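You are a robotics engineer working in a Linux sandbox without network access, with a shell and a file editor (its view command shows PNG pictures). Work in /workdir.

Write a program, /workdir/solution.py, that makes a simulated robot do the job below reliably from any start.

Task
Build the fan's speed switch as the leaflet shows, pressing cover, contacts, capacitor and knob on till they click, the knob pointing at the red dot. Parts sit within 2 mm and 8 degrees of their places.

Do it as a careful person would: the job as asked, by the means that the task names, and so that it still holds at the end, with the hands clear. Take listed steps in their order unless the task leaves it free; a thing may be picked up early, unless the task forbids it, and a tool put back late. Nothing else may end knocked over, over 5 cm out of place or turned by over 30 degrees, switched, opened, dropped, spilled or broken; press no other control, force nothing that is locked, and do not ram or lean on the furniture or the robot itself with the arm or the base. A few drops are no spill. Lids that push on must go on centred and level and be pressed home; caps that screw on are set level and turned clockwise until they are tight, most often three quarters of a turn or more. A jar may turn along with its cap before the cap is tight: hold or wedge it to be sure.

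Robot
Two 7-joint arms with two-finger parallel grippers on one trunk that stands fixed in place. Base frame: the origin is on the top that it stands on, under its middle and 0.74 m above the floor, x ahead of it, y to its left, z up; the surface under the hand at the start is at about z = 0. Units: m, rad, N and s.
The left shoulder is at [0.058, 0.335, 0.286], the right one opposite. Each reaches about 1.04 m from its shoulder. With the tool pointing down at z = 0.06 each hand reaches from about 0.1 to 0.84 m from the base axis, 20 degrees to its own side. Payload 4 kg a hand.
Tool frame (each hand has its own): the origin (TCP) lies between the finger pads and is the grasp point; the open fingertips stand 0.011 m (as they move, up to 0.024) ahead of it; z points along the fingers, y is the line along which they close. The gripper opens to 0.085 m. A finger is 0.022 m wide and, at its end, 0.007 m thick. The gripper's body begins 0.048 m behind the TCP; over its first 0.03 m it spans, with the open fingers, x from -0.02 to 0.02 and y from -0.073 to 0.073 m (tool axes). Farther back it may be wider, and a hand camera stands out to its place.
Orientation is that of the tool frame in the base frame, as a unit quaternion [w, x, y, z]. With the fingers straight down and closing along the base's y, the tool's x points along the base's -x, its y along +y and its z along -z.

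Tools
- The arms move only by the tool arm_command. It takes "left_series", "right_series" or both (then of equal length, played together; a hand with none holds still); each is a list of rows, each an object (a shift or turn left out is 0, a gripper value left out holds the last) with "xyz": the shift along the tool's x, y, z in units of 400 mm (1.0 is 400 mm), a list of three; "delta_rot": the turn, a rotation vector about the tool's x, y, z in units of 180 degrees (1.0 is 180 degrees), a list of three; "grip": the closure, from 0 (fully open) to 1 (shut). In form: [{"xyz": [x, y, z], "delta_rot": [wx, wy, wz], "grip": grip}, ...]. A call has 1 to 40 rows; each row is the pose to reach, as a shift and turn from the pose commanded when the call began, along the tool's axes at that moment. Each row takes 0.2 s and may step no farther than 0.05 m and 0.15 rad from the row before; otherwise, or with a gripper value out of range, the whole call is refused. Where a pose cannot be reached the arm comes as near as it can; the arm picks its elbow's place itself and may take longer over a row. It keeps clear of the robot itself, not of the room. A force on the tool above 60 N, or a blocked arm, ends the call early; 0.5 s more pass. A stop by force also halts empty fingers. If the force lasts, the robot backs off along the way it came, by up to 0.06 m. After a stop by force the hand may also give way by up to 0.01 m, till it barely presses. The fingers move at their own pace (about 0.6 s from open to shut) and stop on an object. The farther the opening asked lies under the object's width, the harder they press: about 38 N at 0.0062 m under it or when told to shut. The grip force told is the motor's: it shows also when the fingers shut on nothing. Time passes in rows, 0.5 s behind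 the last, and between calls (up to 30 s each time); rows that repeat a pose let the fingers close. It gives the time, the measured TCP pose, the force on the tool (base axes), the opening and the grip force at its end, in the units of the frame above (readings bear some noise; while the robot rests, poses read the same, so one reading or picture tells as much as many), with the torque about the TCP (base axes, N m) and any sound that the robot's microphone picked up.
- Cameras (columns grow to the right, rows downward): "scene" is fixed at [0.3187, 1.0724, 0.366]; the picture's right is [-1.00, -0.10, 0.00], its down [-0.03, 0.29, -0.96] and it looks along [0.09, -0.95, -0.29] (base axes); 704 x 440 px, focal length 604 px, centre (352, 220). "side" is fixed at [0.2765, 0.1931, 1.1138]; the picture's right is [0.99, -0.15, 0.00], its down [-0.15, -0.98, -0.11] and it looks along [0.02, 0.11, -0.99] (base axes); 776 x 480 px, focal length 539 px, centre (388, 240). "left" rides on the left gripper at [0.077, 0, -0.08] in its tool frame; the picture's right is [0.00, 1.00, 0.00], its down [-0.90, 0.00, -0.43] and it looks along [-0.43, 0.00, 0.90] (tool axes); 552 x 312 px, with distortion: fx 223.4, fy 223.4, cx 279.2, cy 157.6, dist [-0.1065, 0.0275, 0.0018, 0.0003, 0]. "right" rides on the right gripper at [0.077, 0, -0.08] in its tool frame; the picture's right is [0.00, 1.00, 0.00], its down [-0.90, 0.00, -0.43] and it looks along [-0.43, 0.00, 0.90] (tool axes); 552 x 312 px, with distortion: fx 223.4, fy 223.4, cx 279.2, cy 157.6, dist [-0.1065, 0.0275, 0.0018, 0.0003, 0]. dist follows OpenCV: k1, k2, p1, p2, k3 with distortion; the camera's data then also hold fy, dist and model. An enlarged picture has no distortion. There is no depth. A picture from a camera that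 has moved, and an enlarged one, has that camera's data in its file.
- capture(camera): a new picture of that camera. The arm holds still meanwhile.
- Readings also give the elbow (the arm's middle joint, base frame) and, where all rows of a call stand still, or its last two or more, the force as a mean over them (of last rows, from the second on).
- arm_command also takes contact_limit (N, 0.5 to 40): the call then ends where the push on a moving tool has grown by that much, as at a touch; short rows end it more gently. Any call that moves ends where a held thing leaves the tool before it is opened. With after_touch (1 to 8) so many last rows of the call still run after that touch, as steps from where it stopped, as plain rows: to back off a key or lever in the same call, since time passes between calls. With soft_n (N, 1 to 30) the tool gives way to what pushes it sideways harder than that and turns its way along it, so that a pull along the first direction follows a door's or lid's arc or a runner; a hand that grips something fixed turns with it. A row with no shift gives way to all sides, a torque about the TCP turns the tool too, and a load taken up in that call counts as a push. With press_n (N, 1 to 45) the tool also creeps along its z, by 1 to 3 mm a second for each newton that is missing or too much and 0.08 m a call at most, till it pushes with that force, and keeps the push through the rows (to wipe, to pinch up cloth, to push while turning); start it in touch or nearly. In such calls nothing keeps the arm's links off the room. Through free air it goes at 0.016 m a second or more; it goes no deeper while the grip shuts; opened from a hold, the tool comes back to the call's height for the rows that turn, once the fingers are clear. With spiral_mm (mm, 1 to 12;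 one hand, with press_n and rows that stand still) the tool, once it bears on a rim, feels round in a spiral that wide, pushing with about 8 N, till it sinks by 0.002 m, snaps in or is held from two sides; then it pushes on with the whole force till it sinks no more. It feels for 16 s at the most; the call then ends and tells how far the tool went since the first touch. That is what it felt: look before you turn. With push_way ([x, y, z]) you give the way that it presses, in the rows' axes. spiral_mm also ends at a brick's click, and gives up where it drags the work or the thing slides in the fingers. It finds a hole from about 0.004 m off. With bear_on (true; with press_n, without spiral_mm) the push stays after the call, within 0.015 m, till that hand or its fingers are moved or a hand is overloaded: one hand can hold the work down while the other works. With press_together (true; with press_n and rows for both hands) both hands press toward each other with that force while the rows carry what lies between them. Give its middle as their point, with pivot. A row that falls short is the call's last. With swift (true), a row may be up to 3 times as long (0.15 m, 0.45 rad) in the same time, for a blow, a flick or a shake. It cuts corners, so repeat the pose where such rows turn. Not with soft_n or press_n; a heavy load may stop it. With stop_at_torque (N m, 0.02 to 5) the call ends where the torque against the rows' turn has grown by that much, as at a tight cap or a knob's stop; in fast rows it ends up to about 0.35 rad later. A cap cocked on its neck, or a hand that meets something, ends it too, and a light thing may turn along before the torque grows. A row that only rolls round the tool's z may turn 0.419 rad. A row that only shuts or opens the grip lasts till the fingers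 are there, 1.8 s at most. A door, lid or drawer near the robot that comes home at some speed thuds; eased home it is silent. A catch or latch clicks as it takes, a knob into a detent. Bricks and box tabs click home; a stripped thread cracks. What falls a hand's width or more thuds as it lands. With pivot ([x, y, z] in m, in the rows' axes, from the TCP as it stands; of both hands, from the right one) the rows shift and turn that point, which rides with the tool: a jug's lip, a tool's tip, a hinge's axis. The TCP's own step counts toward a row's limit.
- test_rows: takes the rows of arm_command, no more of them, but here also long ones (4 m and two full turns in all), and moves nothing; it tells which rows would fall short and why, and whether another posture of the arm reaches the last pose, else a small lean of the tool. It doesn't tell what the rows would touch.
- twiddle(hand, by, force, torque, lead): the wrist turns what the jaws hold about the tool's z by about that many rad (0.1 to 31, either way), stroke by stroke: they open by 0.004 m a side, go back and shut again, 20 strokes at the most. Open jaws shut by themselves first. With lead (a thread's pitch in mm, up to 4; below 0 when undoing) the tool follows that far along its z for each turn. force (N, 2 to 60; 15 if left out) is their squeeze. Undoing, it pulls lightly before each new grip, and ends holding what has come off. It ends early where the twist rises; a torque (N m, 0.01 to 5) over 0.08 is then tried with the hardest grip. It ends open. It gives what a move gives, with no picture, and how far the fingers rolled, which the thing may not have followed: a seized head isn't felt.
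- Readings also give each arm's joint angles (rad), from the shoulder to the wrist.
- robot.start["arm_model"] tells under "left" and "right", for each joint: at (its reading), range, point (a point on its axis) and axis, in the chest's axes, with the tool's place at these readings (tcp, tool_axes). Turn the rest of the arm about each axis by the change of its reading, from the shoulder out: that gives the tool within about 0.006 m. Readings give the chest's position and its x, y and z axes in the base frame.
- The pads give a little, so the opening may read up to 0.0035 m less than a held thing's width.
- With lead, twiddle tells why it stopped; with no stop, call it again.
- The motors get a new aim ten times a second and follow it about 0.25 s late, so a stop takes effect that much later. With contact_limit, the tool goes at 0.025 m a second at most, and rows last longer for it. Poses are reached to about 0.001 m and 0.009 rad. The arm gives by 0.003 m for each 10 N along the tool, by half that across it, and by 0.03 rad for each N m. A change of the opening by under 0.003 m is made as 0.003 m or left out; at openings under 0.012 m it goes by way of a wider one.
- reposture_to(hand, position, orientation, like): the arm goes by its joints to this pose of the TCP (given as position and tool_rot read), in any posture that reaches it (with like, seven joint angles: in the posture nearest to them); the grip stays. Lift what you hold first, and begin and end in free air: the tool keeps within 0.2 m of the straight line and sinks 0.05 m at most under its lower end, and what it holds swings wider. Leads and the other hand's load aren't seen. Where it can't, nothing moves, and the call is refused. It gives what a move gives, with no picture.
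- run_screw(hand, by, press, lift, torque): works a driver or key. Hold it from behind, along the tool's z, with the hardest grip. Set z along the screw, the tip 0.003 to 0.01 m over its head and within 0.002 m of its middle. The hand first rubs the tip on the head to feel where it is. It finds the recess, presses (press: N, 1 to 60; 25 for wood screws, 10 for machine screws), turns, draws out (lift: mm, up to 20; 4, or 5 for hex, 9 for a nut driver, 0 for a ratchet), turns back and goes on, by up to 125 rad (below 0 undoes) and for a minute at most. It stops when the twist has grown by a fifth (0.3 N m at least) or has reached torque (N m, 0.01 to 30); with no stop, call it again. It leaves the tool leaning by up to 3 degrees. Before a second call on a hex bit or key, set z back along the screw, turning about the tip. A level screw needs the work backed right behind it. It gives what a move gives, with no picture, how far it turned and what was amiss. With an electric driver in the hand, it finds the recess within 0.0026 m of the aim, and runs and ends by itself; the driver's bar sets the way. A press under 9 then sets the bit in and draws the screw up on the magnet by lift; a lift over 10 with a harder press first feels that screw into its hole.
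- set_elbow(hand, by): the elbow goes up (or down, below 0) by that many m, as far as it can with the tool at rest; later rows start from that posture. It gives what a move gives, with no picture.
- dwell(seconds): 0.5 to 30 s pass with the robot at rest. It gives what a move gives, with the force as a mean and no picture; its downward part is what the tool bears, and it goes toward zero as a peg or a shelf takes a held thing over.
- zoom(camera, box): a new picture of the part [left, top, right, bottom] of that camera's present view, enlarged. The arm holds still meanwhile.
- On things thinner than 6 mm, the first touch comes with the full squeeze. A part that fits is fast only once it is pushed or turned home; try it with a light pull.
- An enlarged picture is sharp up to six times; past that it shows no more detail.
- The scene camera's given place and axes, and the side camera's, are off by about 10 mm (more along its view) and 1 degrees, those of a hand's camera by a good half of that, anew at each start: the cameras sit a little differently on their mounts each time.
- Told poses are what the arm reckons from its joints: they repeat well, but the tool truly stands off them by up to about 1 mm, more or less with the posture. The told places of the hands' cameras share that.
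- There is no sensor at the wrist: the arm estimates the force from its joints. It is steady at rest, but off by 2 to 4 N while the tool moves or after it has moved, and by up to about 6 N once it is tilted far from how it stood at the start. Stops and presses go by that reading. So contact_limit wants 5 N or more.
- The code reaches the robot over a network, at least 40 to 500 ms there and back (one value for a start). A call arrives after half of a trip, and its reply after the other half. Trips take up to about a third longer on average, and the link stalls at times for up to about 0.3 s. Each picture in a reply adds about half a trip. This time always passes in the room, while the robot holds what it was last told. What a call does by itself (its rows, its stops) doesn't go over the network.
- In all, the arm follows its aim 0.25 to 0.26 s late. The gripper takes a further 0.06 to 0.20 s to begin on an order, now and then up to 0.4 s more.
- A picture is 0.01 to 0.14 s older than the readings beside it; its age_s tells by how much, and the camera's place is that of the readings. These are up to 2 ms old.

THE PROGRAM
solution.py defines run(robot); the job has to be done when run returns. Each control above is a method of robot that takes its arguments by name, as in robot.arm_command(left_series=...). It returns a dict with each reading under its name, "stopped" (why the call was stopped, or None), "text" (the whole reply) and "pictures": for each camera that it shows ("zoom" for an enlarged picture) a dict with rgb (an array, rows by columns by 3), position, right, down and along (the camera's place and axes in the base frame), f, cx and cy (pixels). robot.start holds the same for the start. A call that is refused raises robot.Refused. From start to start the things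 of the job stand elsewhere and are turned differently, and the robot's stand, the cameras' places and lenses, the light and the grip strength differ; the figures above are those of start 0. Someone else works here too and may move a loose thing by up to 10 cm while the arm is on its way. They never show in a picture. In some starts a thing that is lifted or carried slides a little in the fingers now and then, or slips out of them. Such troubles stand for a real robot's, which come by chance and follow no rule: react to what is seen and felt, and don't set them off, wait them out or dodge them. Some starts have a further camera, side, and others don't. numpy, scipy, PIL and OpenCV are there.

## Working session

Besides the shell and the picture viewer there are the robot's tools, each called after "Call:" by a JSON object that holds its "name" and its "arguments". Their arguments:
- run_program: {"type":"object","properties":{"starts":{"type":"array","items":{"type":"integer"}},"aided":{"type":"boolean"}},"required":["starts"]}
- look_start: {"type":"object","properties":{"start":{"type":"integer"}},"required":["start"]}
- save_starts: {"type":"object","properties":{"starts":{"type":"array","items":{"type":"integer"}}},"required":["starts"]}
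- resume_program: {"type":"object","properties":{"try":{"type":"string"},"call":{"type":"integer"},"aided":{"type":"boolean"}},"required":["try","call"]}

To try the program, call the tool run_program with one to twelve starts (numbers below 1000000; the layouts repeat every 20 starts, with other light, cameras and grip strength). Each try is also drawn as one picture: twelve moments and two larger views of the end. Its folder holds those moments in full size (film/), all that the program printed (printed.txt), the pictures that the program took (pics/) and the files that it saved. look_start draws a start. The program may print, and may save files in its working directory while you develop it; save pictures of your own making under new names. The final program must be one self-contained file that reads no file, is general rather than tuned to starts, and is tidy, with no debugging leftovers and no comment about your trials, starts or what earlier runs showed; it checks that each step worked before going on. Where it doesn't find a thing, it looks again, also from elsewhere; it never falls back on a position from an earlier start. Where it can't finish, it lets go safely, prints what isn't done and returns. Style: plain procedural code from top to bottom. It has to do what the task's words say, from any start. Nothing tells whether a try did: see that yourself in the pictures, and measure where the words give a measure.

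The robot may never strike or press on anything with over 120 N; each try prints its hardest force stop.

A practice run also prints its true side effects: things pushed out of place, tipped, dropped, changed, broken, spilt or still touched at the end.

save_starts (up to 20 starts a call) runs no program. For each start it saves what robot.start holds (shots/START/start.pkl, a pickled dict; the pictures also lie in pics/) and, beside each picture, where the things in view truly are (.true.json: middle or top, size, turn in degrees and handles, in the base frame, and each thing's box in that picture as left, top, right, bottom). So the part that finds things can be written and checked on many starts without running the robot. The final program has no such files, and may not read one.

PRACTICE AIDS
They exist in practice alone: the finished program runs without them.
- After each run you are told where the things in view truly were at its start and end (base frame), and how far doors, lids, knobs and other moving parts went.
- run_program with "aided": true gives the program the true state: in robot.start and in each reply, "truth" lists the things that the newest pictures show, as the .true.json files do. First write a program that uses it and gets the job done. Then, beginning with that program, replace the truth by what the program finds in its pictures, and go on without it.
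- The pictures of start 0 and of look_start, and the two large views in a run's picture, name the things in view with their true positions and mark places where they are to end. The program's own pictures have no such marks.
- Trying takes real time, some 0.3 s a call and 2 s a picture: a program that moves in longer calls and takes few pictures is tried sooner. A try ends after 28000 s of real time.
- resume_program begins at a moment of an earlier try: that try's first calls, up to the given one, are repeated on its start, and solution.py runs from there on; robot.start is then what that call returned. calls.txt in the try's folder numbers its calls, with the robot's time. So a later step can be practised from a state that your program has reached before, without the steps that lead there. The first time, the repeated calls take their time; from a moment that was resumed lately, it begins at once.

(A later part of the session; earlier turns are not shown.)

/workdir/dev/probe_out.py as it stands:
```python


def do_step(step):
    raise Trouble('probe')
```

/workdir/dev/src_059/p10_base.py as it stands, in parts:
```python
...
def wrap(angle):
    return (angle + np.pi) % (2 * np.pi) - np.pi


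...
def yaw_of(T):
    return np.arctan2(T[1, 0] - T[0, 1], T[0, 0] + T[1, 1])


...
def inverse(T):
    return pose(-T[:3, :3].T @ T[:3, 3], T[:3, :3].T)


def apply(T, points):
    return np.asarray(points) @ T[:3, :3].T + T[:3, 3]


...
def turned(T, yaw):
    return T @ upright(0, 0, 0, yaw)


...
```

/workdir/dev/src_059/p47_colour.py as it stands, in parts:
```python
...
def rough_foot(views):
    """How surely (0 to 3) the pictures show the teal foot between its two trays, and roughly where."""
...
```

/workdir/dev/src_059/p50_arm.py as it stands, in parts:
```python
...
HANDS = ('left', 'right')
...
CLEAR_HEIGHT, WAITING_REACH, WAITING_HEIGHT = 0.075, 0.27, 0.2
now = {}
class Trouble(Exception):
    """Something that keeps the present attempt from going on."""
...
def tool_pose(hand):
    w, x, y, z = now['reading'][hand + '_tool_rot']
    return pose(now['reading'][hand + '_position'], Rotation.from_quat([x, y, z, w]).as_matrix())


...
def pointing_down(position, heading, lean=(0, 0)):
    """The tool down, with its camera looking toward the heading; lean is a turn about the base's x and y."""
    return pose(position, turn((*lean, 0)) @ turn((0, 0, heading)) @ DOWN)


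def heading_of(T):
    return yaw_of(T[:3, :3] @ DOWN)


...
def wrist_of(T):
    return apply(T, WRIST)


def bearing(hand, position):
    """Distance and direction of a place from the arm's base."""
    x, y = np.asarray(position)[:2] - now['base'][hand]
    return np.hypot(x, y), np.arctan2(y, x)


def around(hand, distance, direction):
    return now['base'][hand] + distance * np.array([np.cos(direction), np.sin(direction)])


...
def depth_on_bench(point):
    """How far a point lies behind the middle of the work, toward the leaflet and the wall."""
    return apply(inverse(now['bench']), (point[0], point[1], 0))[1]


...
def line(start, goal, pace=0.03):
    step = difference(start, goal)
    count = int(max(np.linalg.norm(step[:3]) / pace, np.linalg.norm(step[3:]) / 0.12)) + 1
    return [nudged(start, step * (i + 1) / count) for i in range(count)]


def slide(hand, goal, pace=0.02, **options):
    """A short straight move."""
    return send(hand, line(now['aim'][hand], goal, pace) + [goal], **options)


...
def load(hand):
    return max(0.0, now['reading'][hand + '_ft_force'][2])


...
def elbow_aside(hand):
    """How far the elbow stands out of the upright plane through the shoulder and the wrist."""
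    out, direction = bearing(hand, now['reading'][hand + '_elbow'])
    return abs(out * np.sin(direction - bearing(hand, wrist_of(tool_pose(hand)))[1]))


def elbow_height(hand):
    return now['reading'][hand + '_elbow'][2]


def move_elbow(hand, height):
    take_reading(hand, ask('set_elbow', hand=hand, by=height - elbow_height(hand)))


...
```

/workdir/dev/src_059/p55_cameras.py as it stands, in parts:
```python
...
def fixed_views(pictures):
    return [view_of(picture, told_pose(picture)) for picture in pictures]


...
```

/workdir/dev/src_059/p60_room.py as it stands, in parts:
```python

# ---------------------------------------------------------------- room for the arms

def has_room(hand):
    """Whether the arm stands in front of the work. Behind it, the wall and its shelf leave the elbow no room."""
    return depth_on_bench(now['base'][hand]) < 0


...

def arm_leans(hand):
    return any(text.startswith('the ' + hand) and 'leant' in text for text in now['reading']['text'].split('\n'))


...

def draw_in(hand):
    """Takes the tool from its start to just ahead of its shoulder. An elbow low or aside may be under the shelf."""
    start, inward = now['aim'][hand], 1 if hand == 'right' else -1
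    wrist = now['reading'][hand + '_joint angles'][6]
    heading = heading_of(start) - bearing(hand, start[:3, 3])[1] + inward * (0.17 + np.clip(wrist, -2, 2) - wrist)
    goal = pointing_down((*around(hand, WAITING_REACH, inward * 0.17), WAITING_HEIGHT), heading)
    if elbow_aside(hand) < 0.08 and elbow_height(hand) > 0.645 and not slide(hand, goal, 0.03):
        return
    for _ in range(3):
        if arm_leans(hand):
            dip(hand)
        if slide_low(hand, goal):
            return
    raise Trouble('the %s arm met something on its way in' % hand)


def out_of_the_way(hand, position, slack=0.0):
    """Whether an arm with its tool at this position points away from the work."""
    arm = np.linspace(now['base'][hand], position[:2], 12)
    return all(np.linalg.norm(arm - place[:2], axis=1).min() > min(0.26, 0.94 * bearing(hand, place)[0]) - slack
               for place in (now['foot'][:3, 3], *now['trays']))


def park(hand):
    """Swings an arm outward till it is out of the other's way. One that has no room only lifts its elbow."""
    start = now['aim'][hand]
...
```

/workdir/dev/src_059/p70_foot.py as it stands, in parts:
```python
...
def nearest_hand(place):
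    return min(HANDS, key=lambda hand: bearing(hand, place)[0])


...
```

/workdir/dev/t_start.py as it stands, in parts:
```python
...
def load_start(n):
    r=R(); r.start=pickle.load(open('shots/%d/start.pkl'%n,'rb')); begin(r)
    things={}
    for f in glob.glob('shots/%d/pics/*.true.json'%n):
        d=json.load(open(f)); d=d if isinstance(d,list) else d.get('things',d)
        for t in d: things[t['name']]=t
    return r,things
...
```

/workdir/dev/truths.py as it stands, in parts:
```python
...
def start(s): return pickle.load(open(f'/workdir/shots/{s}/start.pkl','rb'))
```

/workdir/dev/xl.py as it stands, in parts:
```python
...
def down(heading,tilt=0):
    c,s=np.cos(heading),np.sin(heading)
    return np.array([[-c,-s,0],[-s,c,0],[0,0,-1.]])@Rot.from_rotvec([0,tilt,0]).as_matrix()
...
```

```bash
cd /workdir; ls shots | wc -l; cat > dev/t_start2.py <<'EOF'
import sys
sys.path.insert(0,'dev')
from t_start import *
import t_start as S
np.set_printoptions(suppress=True,precision=3,linewidth=200)
rows=[]
for n in sorted(map(int,os.listdir('shots'))):
    if n%20 not in (1,4,17,14,19): continue
    if len(sys.argv)>1 and n<int(sys.argv[1]): continue
    r,th=load_start(n)
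    trays=[t for k,t in th.items() if 'tray' in k]
    foot=[t for k,t in th.items() if 'foot' in k]
    sure,bench=rough_foot(fixed_views(list(r.start['pictures'].values())))
    hand=nearest_hand(bench[:3,3])
    if apply(inverse(bench),(*now['base'][hand]/2,0))[1]>0: bench=turned(bench,np.pi)
    now['bench']=bench
    s='%4d L%2d s%.1f n%4.0f'%(n,n%20,sure,np.degrees(wrap(yaw_of(bench)+np.pi/2)))
    for h in HANDS:
        e=np.array(r.start[h+'_elbow']); T=tool_pose(h)
        if depth_on_bench(e)<-0.06: s+=' | %s -'%h[0]; continue
        s+=' | %s eD %5.2f z %.3f az %4.0f waz %4.0f wr %.2f aside %.2f'%(h[0],depth_on_bench(e),e[2],np.degrees(bearing(h,e)[1]),np.degrees(bearing(h,wrist_of(T))[1]),bearing(h,wrist_of(T))[0],elbow_aside(h))
    rows.append((n%20,n,s))
for _,_,s in sorted(rows): print(s)
EOF
python dev/t_start2.py
```

```text
84
   1 L 1 s2.3 n  -6 | l eD -0.03 z 0.657 az  -19 waz  -34 wr 0.48 aside 0.05 | r eD  0.00 z 0.601 az  -62 waz   -4 wr 0.35 aside 0.24
 101 L 1 s2.3 n  -9 | l eD -0.05 z 0.656 az  -24 waz  -36 wr 0.49 aside 0.04 | r eD -0.01 z 0.675 az   22 waz  -17 wr 0.40 aside 0.10
 221 L 1 s2.5 n  -6 | l eD -0.01 z 0.659 az  -15 waz  -33 wr 0.47 aside 0.06 | r eD  0.03 z 0.569 az  -64 waz  -15 wr 0.41 aside 0.24
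 341 L 1 s2.5 n  -6 | l - | r eD  0.03 z 0.608 az  -53 waz    2 wr 0.38 aside 0.22
 581 L 1 s2.5 n  -9 | l eD  0.02 z 0.598 az  -15 waz  -33 wr 0.57 aside 0.08 | r -
 601 L 1 s2.6 n  -9 | l eD -0.02 z 0.646 az  -26 waz  -37 wr 0.50 aside 0.04 | r -
 621 L 1 s2.7 n  -9 | l eD -0.04 z 0.653 az  -20 waz  -35 wr 0.48 aside 0.05 | r eD  0.01 z 0.611 az  -66 waz   -6 wr 0.35 aside 0.23
 641 L 1 s2.4 n  -9 | l - | r eD  0.06 z 0.600 az  -53 waz    1 wr 0.38 aside 0.23
   4 L 4 s2.4 n  -9 | l - | r eD  0.09 z 0.626 az   24 waz  -15 wr 0.46 aside 0.16
 104 L 4 s2.4 n  -3 | l eD -0.01 z 0.657 az  -34 waz  -37 wr 0.50 aside 0.01 | r -
 224 L 4 s2.3 n  -0 | l eD  0.05 z 0.653 az  -20 waz  -35 wr 0.48 aside 0.06 | r eD  0.09 z 0.625 az   20 waz  -12 wr 0.48 aside 0.13
 344 L 4 s2.4 n  -6 | l eD -0.01 z 0.660 az  -15 waz  -32 wr 0.47 aside 0.06 | r eD  0.02 z 0.571 az   54 waz   -1 wr 0.37 aside 0.25
 604 L 4 s2.1 n  -3 | l eD  0.05 z 0.604 az  -26 waz  -34 wr 0.58 aside 0.04 | r -
 624 L 4 s2.5 n  -0 | l eD  0.05 z 0.660 az  -15 waz  -33 wr 0.47 aside 0.06 | r eD -0.04 z 0.611 az  -67 waz   -7 wr 0.34 aside 0.23
 644 L 4 s2.5 n  -0 | l eD -0.06 z 0.688 az  -34 waz  -42 wr 0.42 aside 0.02 | r -
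  14 L14 s2.5 n  -6 | l eD  0.01 z 0.669 az    3 waz   26 wr 0.44 aside 0.07 | r eD  0.03 z 0.658 az   47 waz   50 wr 0.49 aside 0.01
 114 L14 s2.5 n  -3 | l - | r eD  0.00 z 0.661 az   45 waz   49 wr 0.48 aside 0.01
 234 L14 s2.3 n  -3 | l eD -0.04 z 0.694 az    0 waz   20 wr 0.39 aside 0.04 | r eD  0.02 z 0.653 az   49 waz   51 wr 0.50 aside 0.01
 354 L14 s2.4 n  -3 | l eD -0.05 z 0.669 az   56 waz   39 wr 0.47 aside 0.05 | r eD  0.02 z 0.656 az   47 waz   50 wr 0.49 aside 0.01
 614 L14 s2.6 n  -6 | l - | r eD  0.03 z 0.665 az   46 waz   48 wr 0.47 aside 0.00
 634 L14 s2.4 n  -3 | l eD -0.02 z 0.684 az   22 waz   35 wr 0.43 aside 0.03 | r eD  0.00 z 0.669 az   44 waz   47 wr 0.47 aside 0.01
  17 L17 s2.3 n  -9 | l - | r eD -0.01 z 0.682 az   19 waz  -20 wr 0.39 aside 0.09
 117 L17 s2.6 n  -9 | l - | r -
 237 L17 s2.4 n  -9 | l - | r eD -0.00 z 0.598 az  -69 waz   -9 wr 0.33 aside 0.25
 357 L17 s2.5 n  -6 | l - | r -
 617 L17 s2.5 n  -9 | l - | r eD  0.11 z 0.548 az   32 waz  -18 wr 0.40 aside 0.25
 637 L17 s2.6 n  -6 | l eD -0.03 z 0.651 az  -26 waz  -37 wr 0.50 aside 0.04 | r -
 657 L17 s2.4 n  -9 | l eD -0.04 z 0.660 az  -16 waz  -33 wr 0.47 aside 0.06 | r -
 677 L17 s2.4 n  -6 | l eD -0.01 z 0.642 az  -24 waz  -38 wr 0.51 aside 0.06 | r eD -0.02 z 0.588 az  -68 waz  -15 wr 0.38 aside 0.23
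 697 L17 s2.5 n  -6 | l eD -0.01 z 0.644 az  -26 waz  -38 wr 0.51 aside 0.04 | r eD -0.04 z 0.646 az   55 waz    0 wr 0.37 aside 0.18
  19 L19 s2.5 n  -0 | l eD  0.20 z 0.552 az   -8 waz   39 wr 0.42 aside 0.24 | r eD  0.06 z 0.616 az   47 waz   47 wr 0.57 aside 0.00
 119 L19 s2.4 n  -3 | l eD -0.01 z 0.676 az  -17 waz   22 wr 0.40 aside 0.10 | r eD  0.00 z 0.652 az   50 waz   52 wr 0.50 aside 0.01
 239 L19 s2.5 n  -0 | l eD -0.04 z 0.588 az   70 waz   18 wr 0.39 aside 0.23 | r eD -0.01 z 0.663 az   44 waz   48 wr 0.47 aside 0.01
 359 L19 s2.5 n  -3 | l - | r eD -0.01 z 0.666 az   46 waz   47 wr 0.47 aside 0.00
 619 L19 s2.4 n  -0 | l - | r eD -0.01 z 0.666 az   46 waz   49 wr 0.48 aside 0.01
 639 L19 s2.5 n  -3 | l eD  0.03 z 0.662 az   15 waz   28 wr 0.47 aside 0.04 | r eD -0.01 z 0.671 az   47 waz   49 wr 0.48 aside 0.00
```

```bash
cd /workdir; python - <<'EOF'
import re
p='src/p60_room.py'; s=open(p).read()
a=s.index('def arm_leans(hand):'); b=s.index('def out_of_the_way(')
new='''def draw_in(hand):
    """Takes the tool from its start to just ahead of its shoulder, without lifting the elbow into the wall's shelf.

    A high elbow that is nearly upright rises in front of the shelf. Any other may be under it, and is kept down.
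    """
    start, inward = now['aim'][hand], 1 if hand == 'right' else -1
    wrist = now['reading'][hand + '_joint angles'][6]
    heading = heading_of(start) - bearing(hand, start[:3, 3])[1] + inward * (0.17 + np.clip(wrist, -2, 2) - wrist)
    goal = pointing_down((*around(hand, WAITING_REACH, inward * 0.17), WAITING_HEIGHT), heading)
    height = elbow_height(hand)
    if height < UNDER_SHELF:
        height = min(height, UNDER_SHELF - 0.03)
    elif elbow_aside(hand) < 0.1:
        move_elbow(hand, height + 0.1)
        if slide(hand, goal, 0.03):
            raise Trouble('the %s arm met something on its way in' % hand)
        return
    for T in line(start, goal, 0.025):
        if elbow_height(hand) > height + 0.005:
            move_elbow(hand, height)
        if now['reading']['stopped'] or slide(hand, T, 0.04, contact_limit=20):
            raise Trouble('the %s arm met something on its way in' % hand)


'''
s=s[:a]+new+s[b:]
s=s.replace('''# ---------------------------------------------------------------- room for the arms

''','''# ---------------------------------------------------------------- room for the arms

UNDER_SHELF = 0.606


''',1)
open(p,'w').write(s)
EOF
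head -12 src/p60_room.py; grep -n "set_elbow" -r runs/*/*/trace.txt 2>/dev/null | tail -3; ls runs | tail -3
```

```text
# ---------------------------------------------------------------- room for the arms

UNDER_SHELF = 0.606


def has_room(hand):
    """Whether the arm stands in front of the work. Behind it, the wall and its shelf leave the elbow no room."""
    return depth_on_bench(now['base'][hand]) < 0


059_start684
059_start697
059_start701
```

Call:
{"name": "save_starts", "arguments": {"starts": [2001,2004,2017,2021,2024,2037,2041,2044,2057,2061,2064,2077,2081,2084,2097,2101,2104,2117,2121,2124]}}

```text
shots/2001: start.pkl, pics/000_scene.true.json, pics/000_right.true.json, pics/000_left.true.json, pics/000_side.true.json
shots/2004: start.pkl, pics/000_scene.true.json, pics/000_right.true.json, pics/000_left.true.json, pics/000_side.true.json
shots/2017: start.pkl, pics/000_scene.true.json, pics/000_right.true.json, pics/000_left.true.json, pics/000_side.true.json
shots/2021: start.pkl, pics/000_scene.true.json, pics/000_right.true.json, pics/000_left.true.json, pics/000_side.true.json
shots/2024: start.pkl, pics/000_scene.true.json, pics/000_right.true.json, pics/000_left.true.json, pics/000_side.true.json
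shots/2037: start.pkl, pics/000_scene.true.json, pics/000_right.true.json, pics/000_left.true.json, pics/000_side.true.json
shots/2041: start.pkl, pics/000_scene.true.json, pics/000_right.true.json, pics/000_left.true.json, pics/000_side.true.json
shots/2044: start.pkl, pics/000_scene.true.json, pics/000_right.true.json, pics/000_left.true.json, pics/000_side.true.json
shots/2057: start.pkl, pics/000_scene.true.json, pics/000_right.true.json, pics/000_left.true.json, pics/000_side.true.json
shots/2061: start.pkl, pics/000_scene.true.json, pics/000_right.true.json, pics/000_left.true.json, pics/000_side.true.json
shots/2064: start.pkl, pics/000_scene.true.json, pics/000_right.true.json, pics/000_left.true.json, pics/000_side.true.json
shots/2077: start.pkl, pics/000_scene.true.json, pics/000_right.true.json, pics/000_left.true.json, pics/000_side.true.json
shots/2081: start.pkl, pics/000_scene.true.json, pics/000_right.true.json, pics/000_left.true.json, pics/000_side.true.json
shots/2084: start.pkl, pics/000_scene.true.json, pics/000_right.true.json, pics/000_left.true.json, pics/000_side.true.json
shots/2097: start.pkl, pics/000_scene.true.json, pics/000_right.true.json, pics/000_left.true.json, pics/000_side.true.json
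shots/2101: start.pkl, pics/000_scene.true.json, pics/000_right.true.json, pics/000_left.true.json, pics/000_side.true.json
shots/2104: start.pkl, pics/000_scene.true.json, pics/000_right.true.json, pics/000_left.true.json, pics/000_side.true.json
shots/2117: start.pkl, pics/000_scene.true.json, pics/000_right.true.json, pics/000_left.true.json, pics/000_side.true.json
shots/2121: start.pkl, pics/000_scene.true.json, pics/000_right.true.json, pics/000_left.true.json, pics/000_side.true.json
shots/2124: start.pkl, pics/000_scene.true.json, pics/000_right.true.json, pics/000_left.true.json, pics/000_side.true.json
```

Call:
{"name": "save_starts", "arguments": {"starts": [2137,2141,2144,2157,2161,2164,2177,2181,2184,2197,2201,2204,2217,2221,2224,2237,2241,2244,2257,2261]}}

```text
shots/2137: start.pkl, pics/000_scene.true.json, pics/000_right.true.json, pics/000_left.true.json, pics/000_side.true.json
shots/2141: start.pkl, pics/000_scene.true.json, pics/000_right.true.json, pics/000_left.true.json, pics/000_side.true.json
shots/2144: start.pkl, pics/000_scene.true.json, pics/000_right.true.json, pics/000_left.true.json, pics/000_side.true.json
shots/2157: start.pkl, pics/000_scene.true.json, pics/000_right.true.json, pics/000_left.true.json, pics/000_side.true.json
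shots/2161: start.pkl, pics/000_scene.true.json, pics/000_right.true.json, pics/000_left.true.json, pics/000_side.true.json
shots/2164: start.pkl, pics/000_scene.true.json, pics/000_right.true.json, pics/000_left.true.json, pics/000_side.true.json
shots/2177: start.pkl, pics/000_scene.true.json, pics/000_right.true.json, pics/000_left.true.json, pics/000_side.true.json
shots/2181: start.pkl, pics/000_scene.true.json, pics/000_right.true.json, pics/000_left.true.json, pics/000_side.true.json
shots/2184: start.pkl, pics/000_scene.true.json, pics/000_right.true.json, pics/000_left.true.json, pics/000_side.true.json
shots/2197: start.pkl, pics/000_scene.true.json, pics/000_right.true.json, pics/000_left.true.json, pics/000_side.true.json
shots/2201: start.pkl, pics/000_scene.true.json, pics/000_right.true.json, pics/000_left.true.json, pics/000_side.true.json
shots/2204: start.pkl, pics/000_scene.true.json, pics/000_right.true.json, pics/000_left.true.json, pics/000_side.true.json
shots/2217: start.pkl, pics/000_scene.true.json, pics/000_right.true.json, pics/000_left.true.json, pics/000_side.true.json
shots/2221: start.pkl, pics/000_scene.true.json, pics/000_right.true.json, pics/000_left.true.json, pics/000_side.true.json
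shots/2224: start.pkl, pics/000_scene.true.json, pics/000_right.true.json, pics/000_left.true.json, pics/000_side.true.json
shots/2237: start.pkl, pics/000_scene.true.json, pics/000_right.true.json, pics/000_left.true.json, pics/000_side.true.json
shots/2241: start.pkl, pics/000_scene.true.json, pics/000_right.true.json, pics/000_left.true.json, pics/000_side.true.json
shots/2244: start.pkl, pics/000_scene.true.json, pics/000_right.true.json, pics/000_left.true.json, pics/000_side.true.json
shots/2257: start.pkl, pics/000_scene.true.json, pics/000_right.true.json, pics/000_left.true.json, pics/000_side.true.json
shots/2261: start.pkl, pics/000_scene.true.json, pics/000_right.true.json, pics/000_left.true.json, pics/000_side.true.json
```

Call:
{"name": "save_starts", "arguments": {"starts": [2014,2019,2034,2039,2054,2059,2074,2079,2094,2099,2114,2119,2134,2139,2154,2159,2174,2179,2194,2199]}}

```text
shots/2014: start.pkl, pics/000_scene.true.json, pics/000_right.true.json, pics/000_left.true.json, pics/000_side.true.json
shots/2019: start.pkl, pics/000_scene.true.json, pics/000_right.true.json, pics/000_left.true.json, pics/000_side.true.json
shots/2034: start.pkl, pics/000_scene.true.json, pics/000_right.true.json, pics/000_left.true.json, pics/000_side.true.json
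shots/2039: start.pkl, pics/000_scene.true.json, pics/000_right.true.json, pics/000_left.true.json, pics/000_side.true.json
shots/2054: start.pkl, pics/000_scene.true.json, pics/000_right.true.json, pics/000_left.true.json, pics/000_side.true.json
shots/2059: start.pkl, pics/000_scene.true.json, pics/000_right.true.json, pics/000_left.true.json, pics/000_side.true.json
shots/2074: start.pkl, pics/000_scene.true.json, pics/000_right.true.json, pics/000_left.true.json, pics/000_side.true.json
shots/2079: start.pkl, pics/000_scene.true.json, pics/000_right.true.json, pics/000_left.true.json, pics/000_side.true.json
shots/2094: start.pkl, pics/000_scene.true.json, pics/000_right.true.json, pics/000_left.true.json, pics/000_side.true.json
shots/2099: start.pkl, pics/000_scene.true.json, pics/000_right.true.json, pics/000_left.true.json, pics/000_side.true.json
shots/2114: start.pkl, pics/000_scene.true.json, pics/000_right.true.json, pics/000_left.true.json, pics/000_side.true.json
shots/2119: start.pkl, pics/000_scene.true.json, pics/000_right.true.json, pics/000_left.true.json, pics/000_side.true.json
shots/2134: start.pkl, pics/000_scene.true.json, pics/000_right.true.json, pics/000_left.true.json, pics/000_side.true.json
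shots/2139: start.pkl, pics/000_scene.true.json, pics/000_right.true.json, pics/000_left.true.json, pics/000_side.true.json
shots/2154: start.pkl, pics/000_scene.true.json, pics/000_right.true.json, pics/000_left.true.json, pics/000_side.true.json
shots/2159: start.pkl, pics/000_scene.true.json, pics/000_right.true.json, pics/000_left.true.json, pics/000_side.true.json
shots/2174: start.pkl, pics/000_scene.true.json, pics/000_right.true.json, pics/000_left.true.json, pics/000_side.true.json
shots/2179: start.pkl, pics/000_scene.true.json, pics/000_right.true.json, pics/000_left.true.json, pics/000_side.true.json
shots/2194: start.pkl, pics/000_scene.true.json, pics/000_right.true.json, pics/000_left.true.json, pics/000_side.true.json
shots/2199: start.pkl, pics/000_scene.true.json, pics/000_right.true.json, pics/000_left.true.json, pics/000_side.true.json
```

```bash
cd /workdir; cat > dev/t_start3.py <<'EOF'
import pickle,os,sys
import numpy as np
from scipy.spatial.transform import Rotation
rows=[]
for n in sorted(map(int,os.listdir('shots'))):
    if n%20 not in (1,4,17,14,19) or n<2000: continue
    s=pickle.load(open('shots/%d/start.pkl'%n,'rb'))
    for h in ('left','right'):
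        b=np.array(s['arm_model'][h]['point'][0][:2]); e=np.array(s[h+'_elbow'])
        w,x,y,z=s[h+'_tool_rot']; W=np.array(s[h+'_position'])-0.3095*Rotation.from_quat([x,y,z,w]).as_matrix()[:,2]
        az=np.arctan2(*(e[:2]-b)[::-1]); waz=np.arctan2(*(W[:2]-b)[::-1]); r=np.linalg.norm(e[:2]-b)
        aside=abs(r*np.sin(az-waz))
        if e[0]<0.235: continue
        rows.append((h,n%20,e[2],'%4d L%2d %s ex %.3f z %.3f az %4.0f waz %4.0f wr %.2f aside %.2f clear %.3f %s'%(n,n%20,h[0],e[0],e[2],np.degrees(az),np.degrees(waz),np.linalg.norm(W[:2]-b),aside,np.hypot(max(0,0.327-e[0]),0.662-e[2]),'LOW' if e[2]<0.606 else 'up' if aside<0.1 else 'KEEP')))
for r in sorted(rows): print(r[3])
EOF
python dev/t_start3.py
```

```text
2241 L 1 l ex 0.290 z 0.612 az  -30 waz  -33 wr 0.58 aside 0.02 clear 0.062 up
2101 L 1 l ex 0.263 z 0.617 az  -38 waz  -32 wr 0.57 aside 0.03 clear 0.079 up
2021 L 1 l ex 0.257 z 0.645 az  -26 waz  -38 wr 0.51 aside 0.04 clear 0.072 up
2221 L 1 l ex 0.253 z 0.649 az  -25 waz  -37 wr 0.50 aside 0.04 clear 0.075 up
2181 L 1 l ex 0.254 z 0.652 az  -21 waz  -35 wr 0.49 aside 0.05 clear 0.074 up
2121 L 1 l ex 0.254 z 0.653 az  -19 waz  -35 wr 0.48 aside 0.06 clear 0.074 up
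2081 L 1 l ex 0.250 z 0.656 az  -19 waz  -34 wr 0.48 aside 0.05 clear 0.077 up
2261 L 1 l ex 0.247 z 0.659 az  -16 waz  -33 wr 0.47 aside 0.06 clear 0.080 up
2161 L 1 l ex 0.242 z 0.660 az  -18 waz  -34 wr 0.48 aside 0.05 clear 0.085 up
2004 L 4 l ex 0.285 z 0.617 az  -30 waz  -32 wr 0.57 aside 0.01 clear 0.061 up
2184 L 4 l ex 0.270 z 0.623 az  -33 waz  -31 wr 0.57 aside 0.01 clear 0.069 up
2084 L 4 l ex 0.263 z 0.649 az  -18 waz  -35 wr 0.49 aside 0.07 clear 0.065 up
2164 L 4 l ex 0.253 z 0.654 az  -19 waz  -35 wr 0.48 aside 0.05 clear 0.075 up
2064 L 4 l ex 0.249 z 0.658 az  -16 waz  -33 wr 0.47 aside 0.06 clear 0.078 up
2204 L 4 l ex 0.250 z 0.658 az  -15 waz  -33 wr 0.47 aside 0.06 clear 0.077 up
2224 L 4 l ex 0.247 z 0.659 az  -16 waz  -33 wr 0.47 aside 0.06 clear 0.080 up
2194 L14 l ex 0.249 z 0.647 az   29 waz   36 wr 0.51 aside 0.03 clear 0.079 up
2237 L17 l ex 0.377 z 0.563 az    1 waz  -29 wr 0.55 aside 0.16 clear 0.099 LOW
2097 L17 l ex 0.373 z 0.567 az    4 waz  -27 wr 0.54 aside 0.16 clear 0.095 LOW
2217 L17 l ex 0.301 z 0.599 az  -31 waz  -35 wr 0.59 aside 0.02 clear 0.068 LOW
2157 L17 l ex 0.324 z 0.600 az  -20 waz  -33 wr 0.58 aside 0.07 clear 0.062 LOW
2257 L17 l ex 0.302 z 0.600 az  -30 waz  -35 wr 0.59 aside 0.02 clear 0.067 LOW
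2197 L17 l ex 0.307 z 0.604 az  -26 waz  -34 wr 0.58 aside 0.04 clear 0.061 LOW
2037 L17 l ex 0.266 z 0.619 az  -37 waz  -32 wr 0.57 aside 0.02 clear 0.075 up
2137 L17 l ex 0.254 z 0.626 az  -38 waz  -30 wr 0.56 aside 0.03 clear 0.081 up
2177 L17 l ex 0.236 z 0.646 az  -36 waz  -39 wr 0.51 aside 0.01 clear 0.092 up
2077 L17 l ex 0.252 z 0.647 az  -27 waz  -38 wr 0.50 aside 0.04 clear 0.076 up
2059 L19 l ex 0.239 z 0.665 az   13 waz   31 wr 0.45 aside 0.06 clear 0.088 up
2244 L 4 r ex 0.275 z 0.552 az  -49 waz    2 wr 0.38 aside 0.25 clear 0.122 LOW
2224 L 4 r ex 0.247 z 0.653 az   24 waz  -10 wr 0.45 aside 0.12 clear 0.081 KEEP
2177 L17 r ex 0.298 z 0.615 az   25 waz  -13 wr 0.47 aside 0.16 clear 0.055 KEEP
2097 L17 r ex 0.242 z 0.643 az   35 waz  -12 wr 0.41 aside 0.16 clear 0.087 KEEP
2057 L17 r ex 0.242 z 0.656 az   25 waz   -9 wr 0.45 aside 0.11 clear 0.085 KEEP
```

```bash
cd /workdir; bash dev/b.sh dev/probe_out.py; cat src/p95_run.py
```

```text
# ---------------------------------------------------------------- the job

def clear_hand():
    """Lifts the working hand, and puts back what it still holds. What it has lost is looked for under it."""
    hand = now['hand']
    for action in (lift_clear, put_back):
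        if now['held'] and not holds(hand):
            now['lost'][now['held']['kind']].append(tool_pose(hand)[:3, 3])
            now.update(held=None, fallen=True)
        if now['held'] or action is lift_clear:
            action(hand)


def make_fast(step):
    """Checks the part that was set in, and presses it home if it is to snap. False if it isn't in its place."""
    if 'thumbs' not in step:
        return is_in_place(step, 0)
    if step['kind'] == 'knob':
        aim_knob(step)
    return now['snapped'] or (is_in_place(step, step['guided']) and press_home(step))


def do_step(step):
    """Fetches the step's part, sets it in and presses it home; where something goes wrong, looks and tries anew."""
    kind, tried = step['kind'], []
    now.update(snapped=False, fallen=False)
    for attempt in range(10):
        now['fallen'] |= attempt > 1
        try:
            clear_hand()
            if step not in now['placed']:
                part = find_part(kind)
                if part is None:
                    break
                if tilt_of(part['pose']) > TOPPLED:
                    stand_up(part, tried)
                    continue
                pick_up(part, step, tried)
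                set_in(now['hand'], step)
                now['placed'].append(step)
            if make_fast(step):
                return
            now['placed'].remove(step)
            now['fallen'] = True
            if now['astray'] is None:
                now['lost'][kind].append(apply(now['foot'], seat_of(step)[:3, 3]))
            else:
                now['loose'].append(dict(kind=kind, pose=now['astray'], score=1.0))
            raise Trouble('the %s is not in its place' % kind)
        except Trouble as trouble:
            print('Trying again: %s.' % trouble)
    raise Trouble('the %s could not be found or fitted' % kind)


def parts_amiss():
    """Looks the finished switch over, from a height that leaves the hand clear of it. Names what doesn't sit right."""
    hand = now['hand']
    go_over(hand, now['foot'][:3, 3], 0.15, FULL_OPENING)
    sight_foot(hand, STEPS[-1], 4 * MM)
    return [step['kind'] for step in STEPS if step['kind'] not in ('latch bar', 'spring') and not is_in_place(step, 0)]


def withdraw():
    """Leaves the work with empty fingers. What can't be put back is set down under the hand."""
    hand = now['hand']
    try:
        clear_hand()
    except Trouble:
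        if now['held']:
            feel_down(hand, raised(now['aim'][hand], hanging(hand) - now['aim'][hand][2, 3]), 8)
            let_go(hand, 8 * MM)
    slide(hand, raised(now['aim'][hand], max(0.0, WAITING_HEIGHT - now['aim'][hand][2, 3])))


def run(robot):
    begin(robot)
    to_do = list(STEPS)
    try:
        set_out(robot)
        while to_do:
            do_step(to_do[0])
            del to_do[0]
        amiss = parts_amiss()
        print('Not seen in place at the end: %s.' % ', '.join(amiss) if amiss else 'The speed switch is built.')
    except Trouble as trouble:
        print('Stopped: %s. Not done: %s.' % (trouble, ', '.join(step['kind'] for step in to_do) or 'the last look'))
    try:
        if now['hand']:
            withdraw()
    except Trouble as trouble:
        print('The hand could not withdraw: %s.' % trouble)
```

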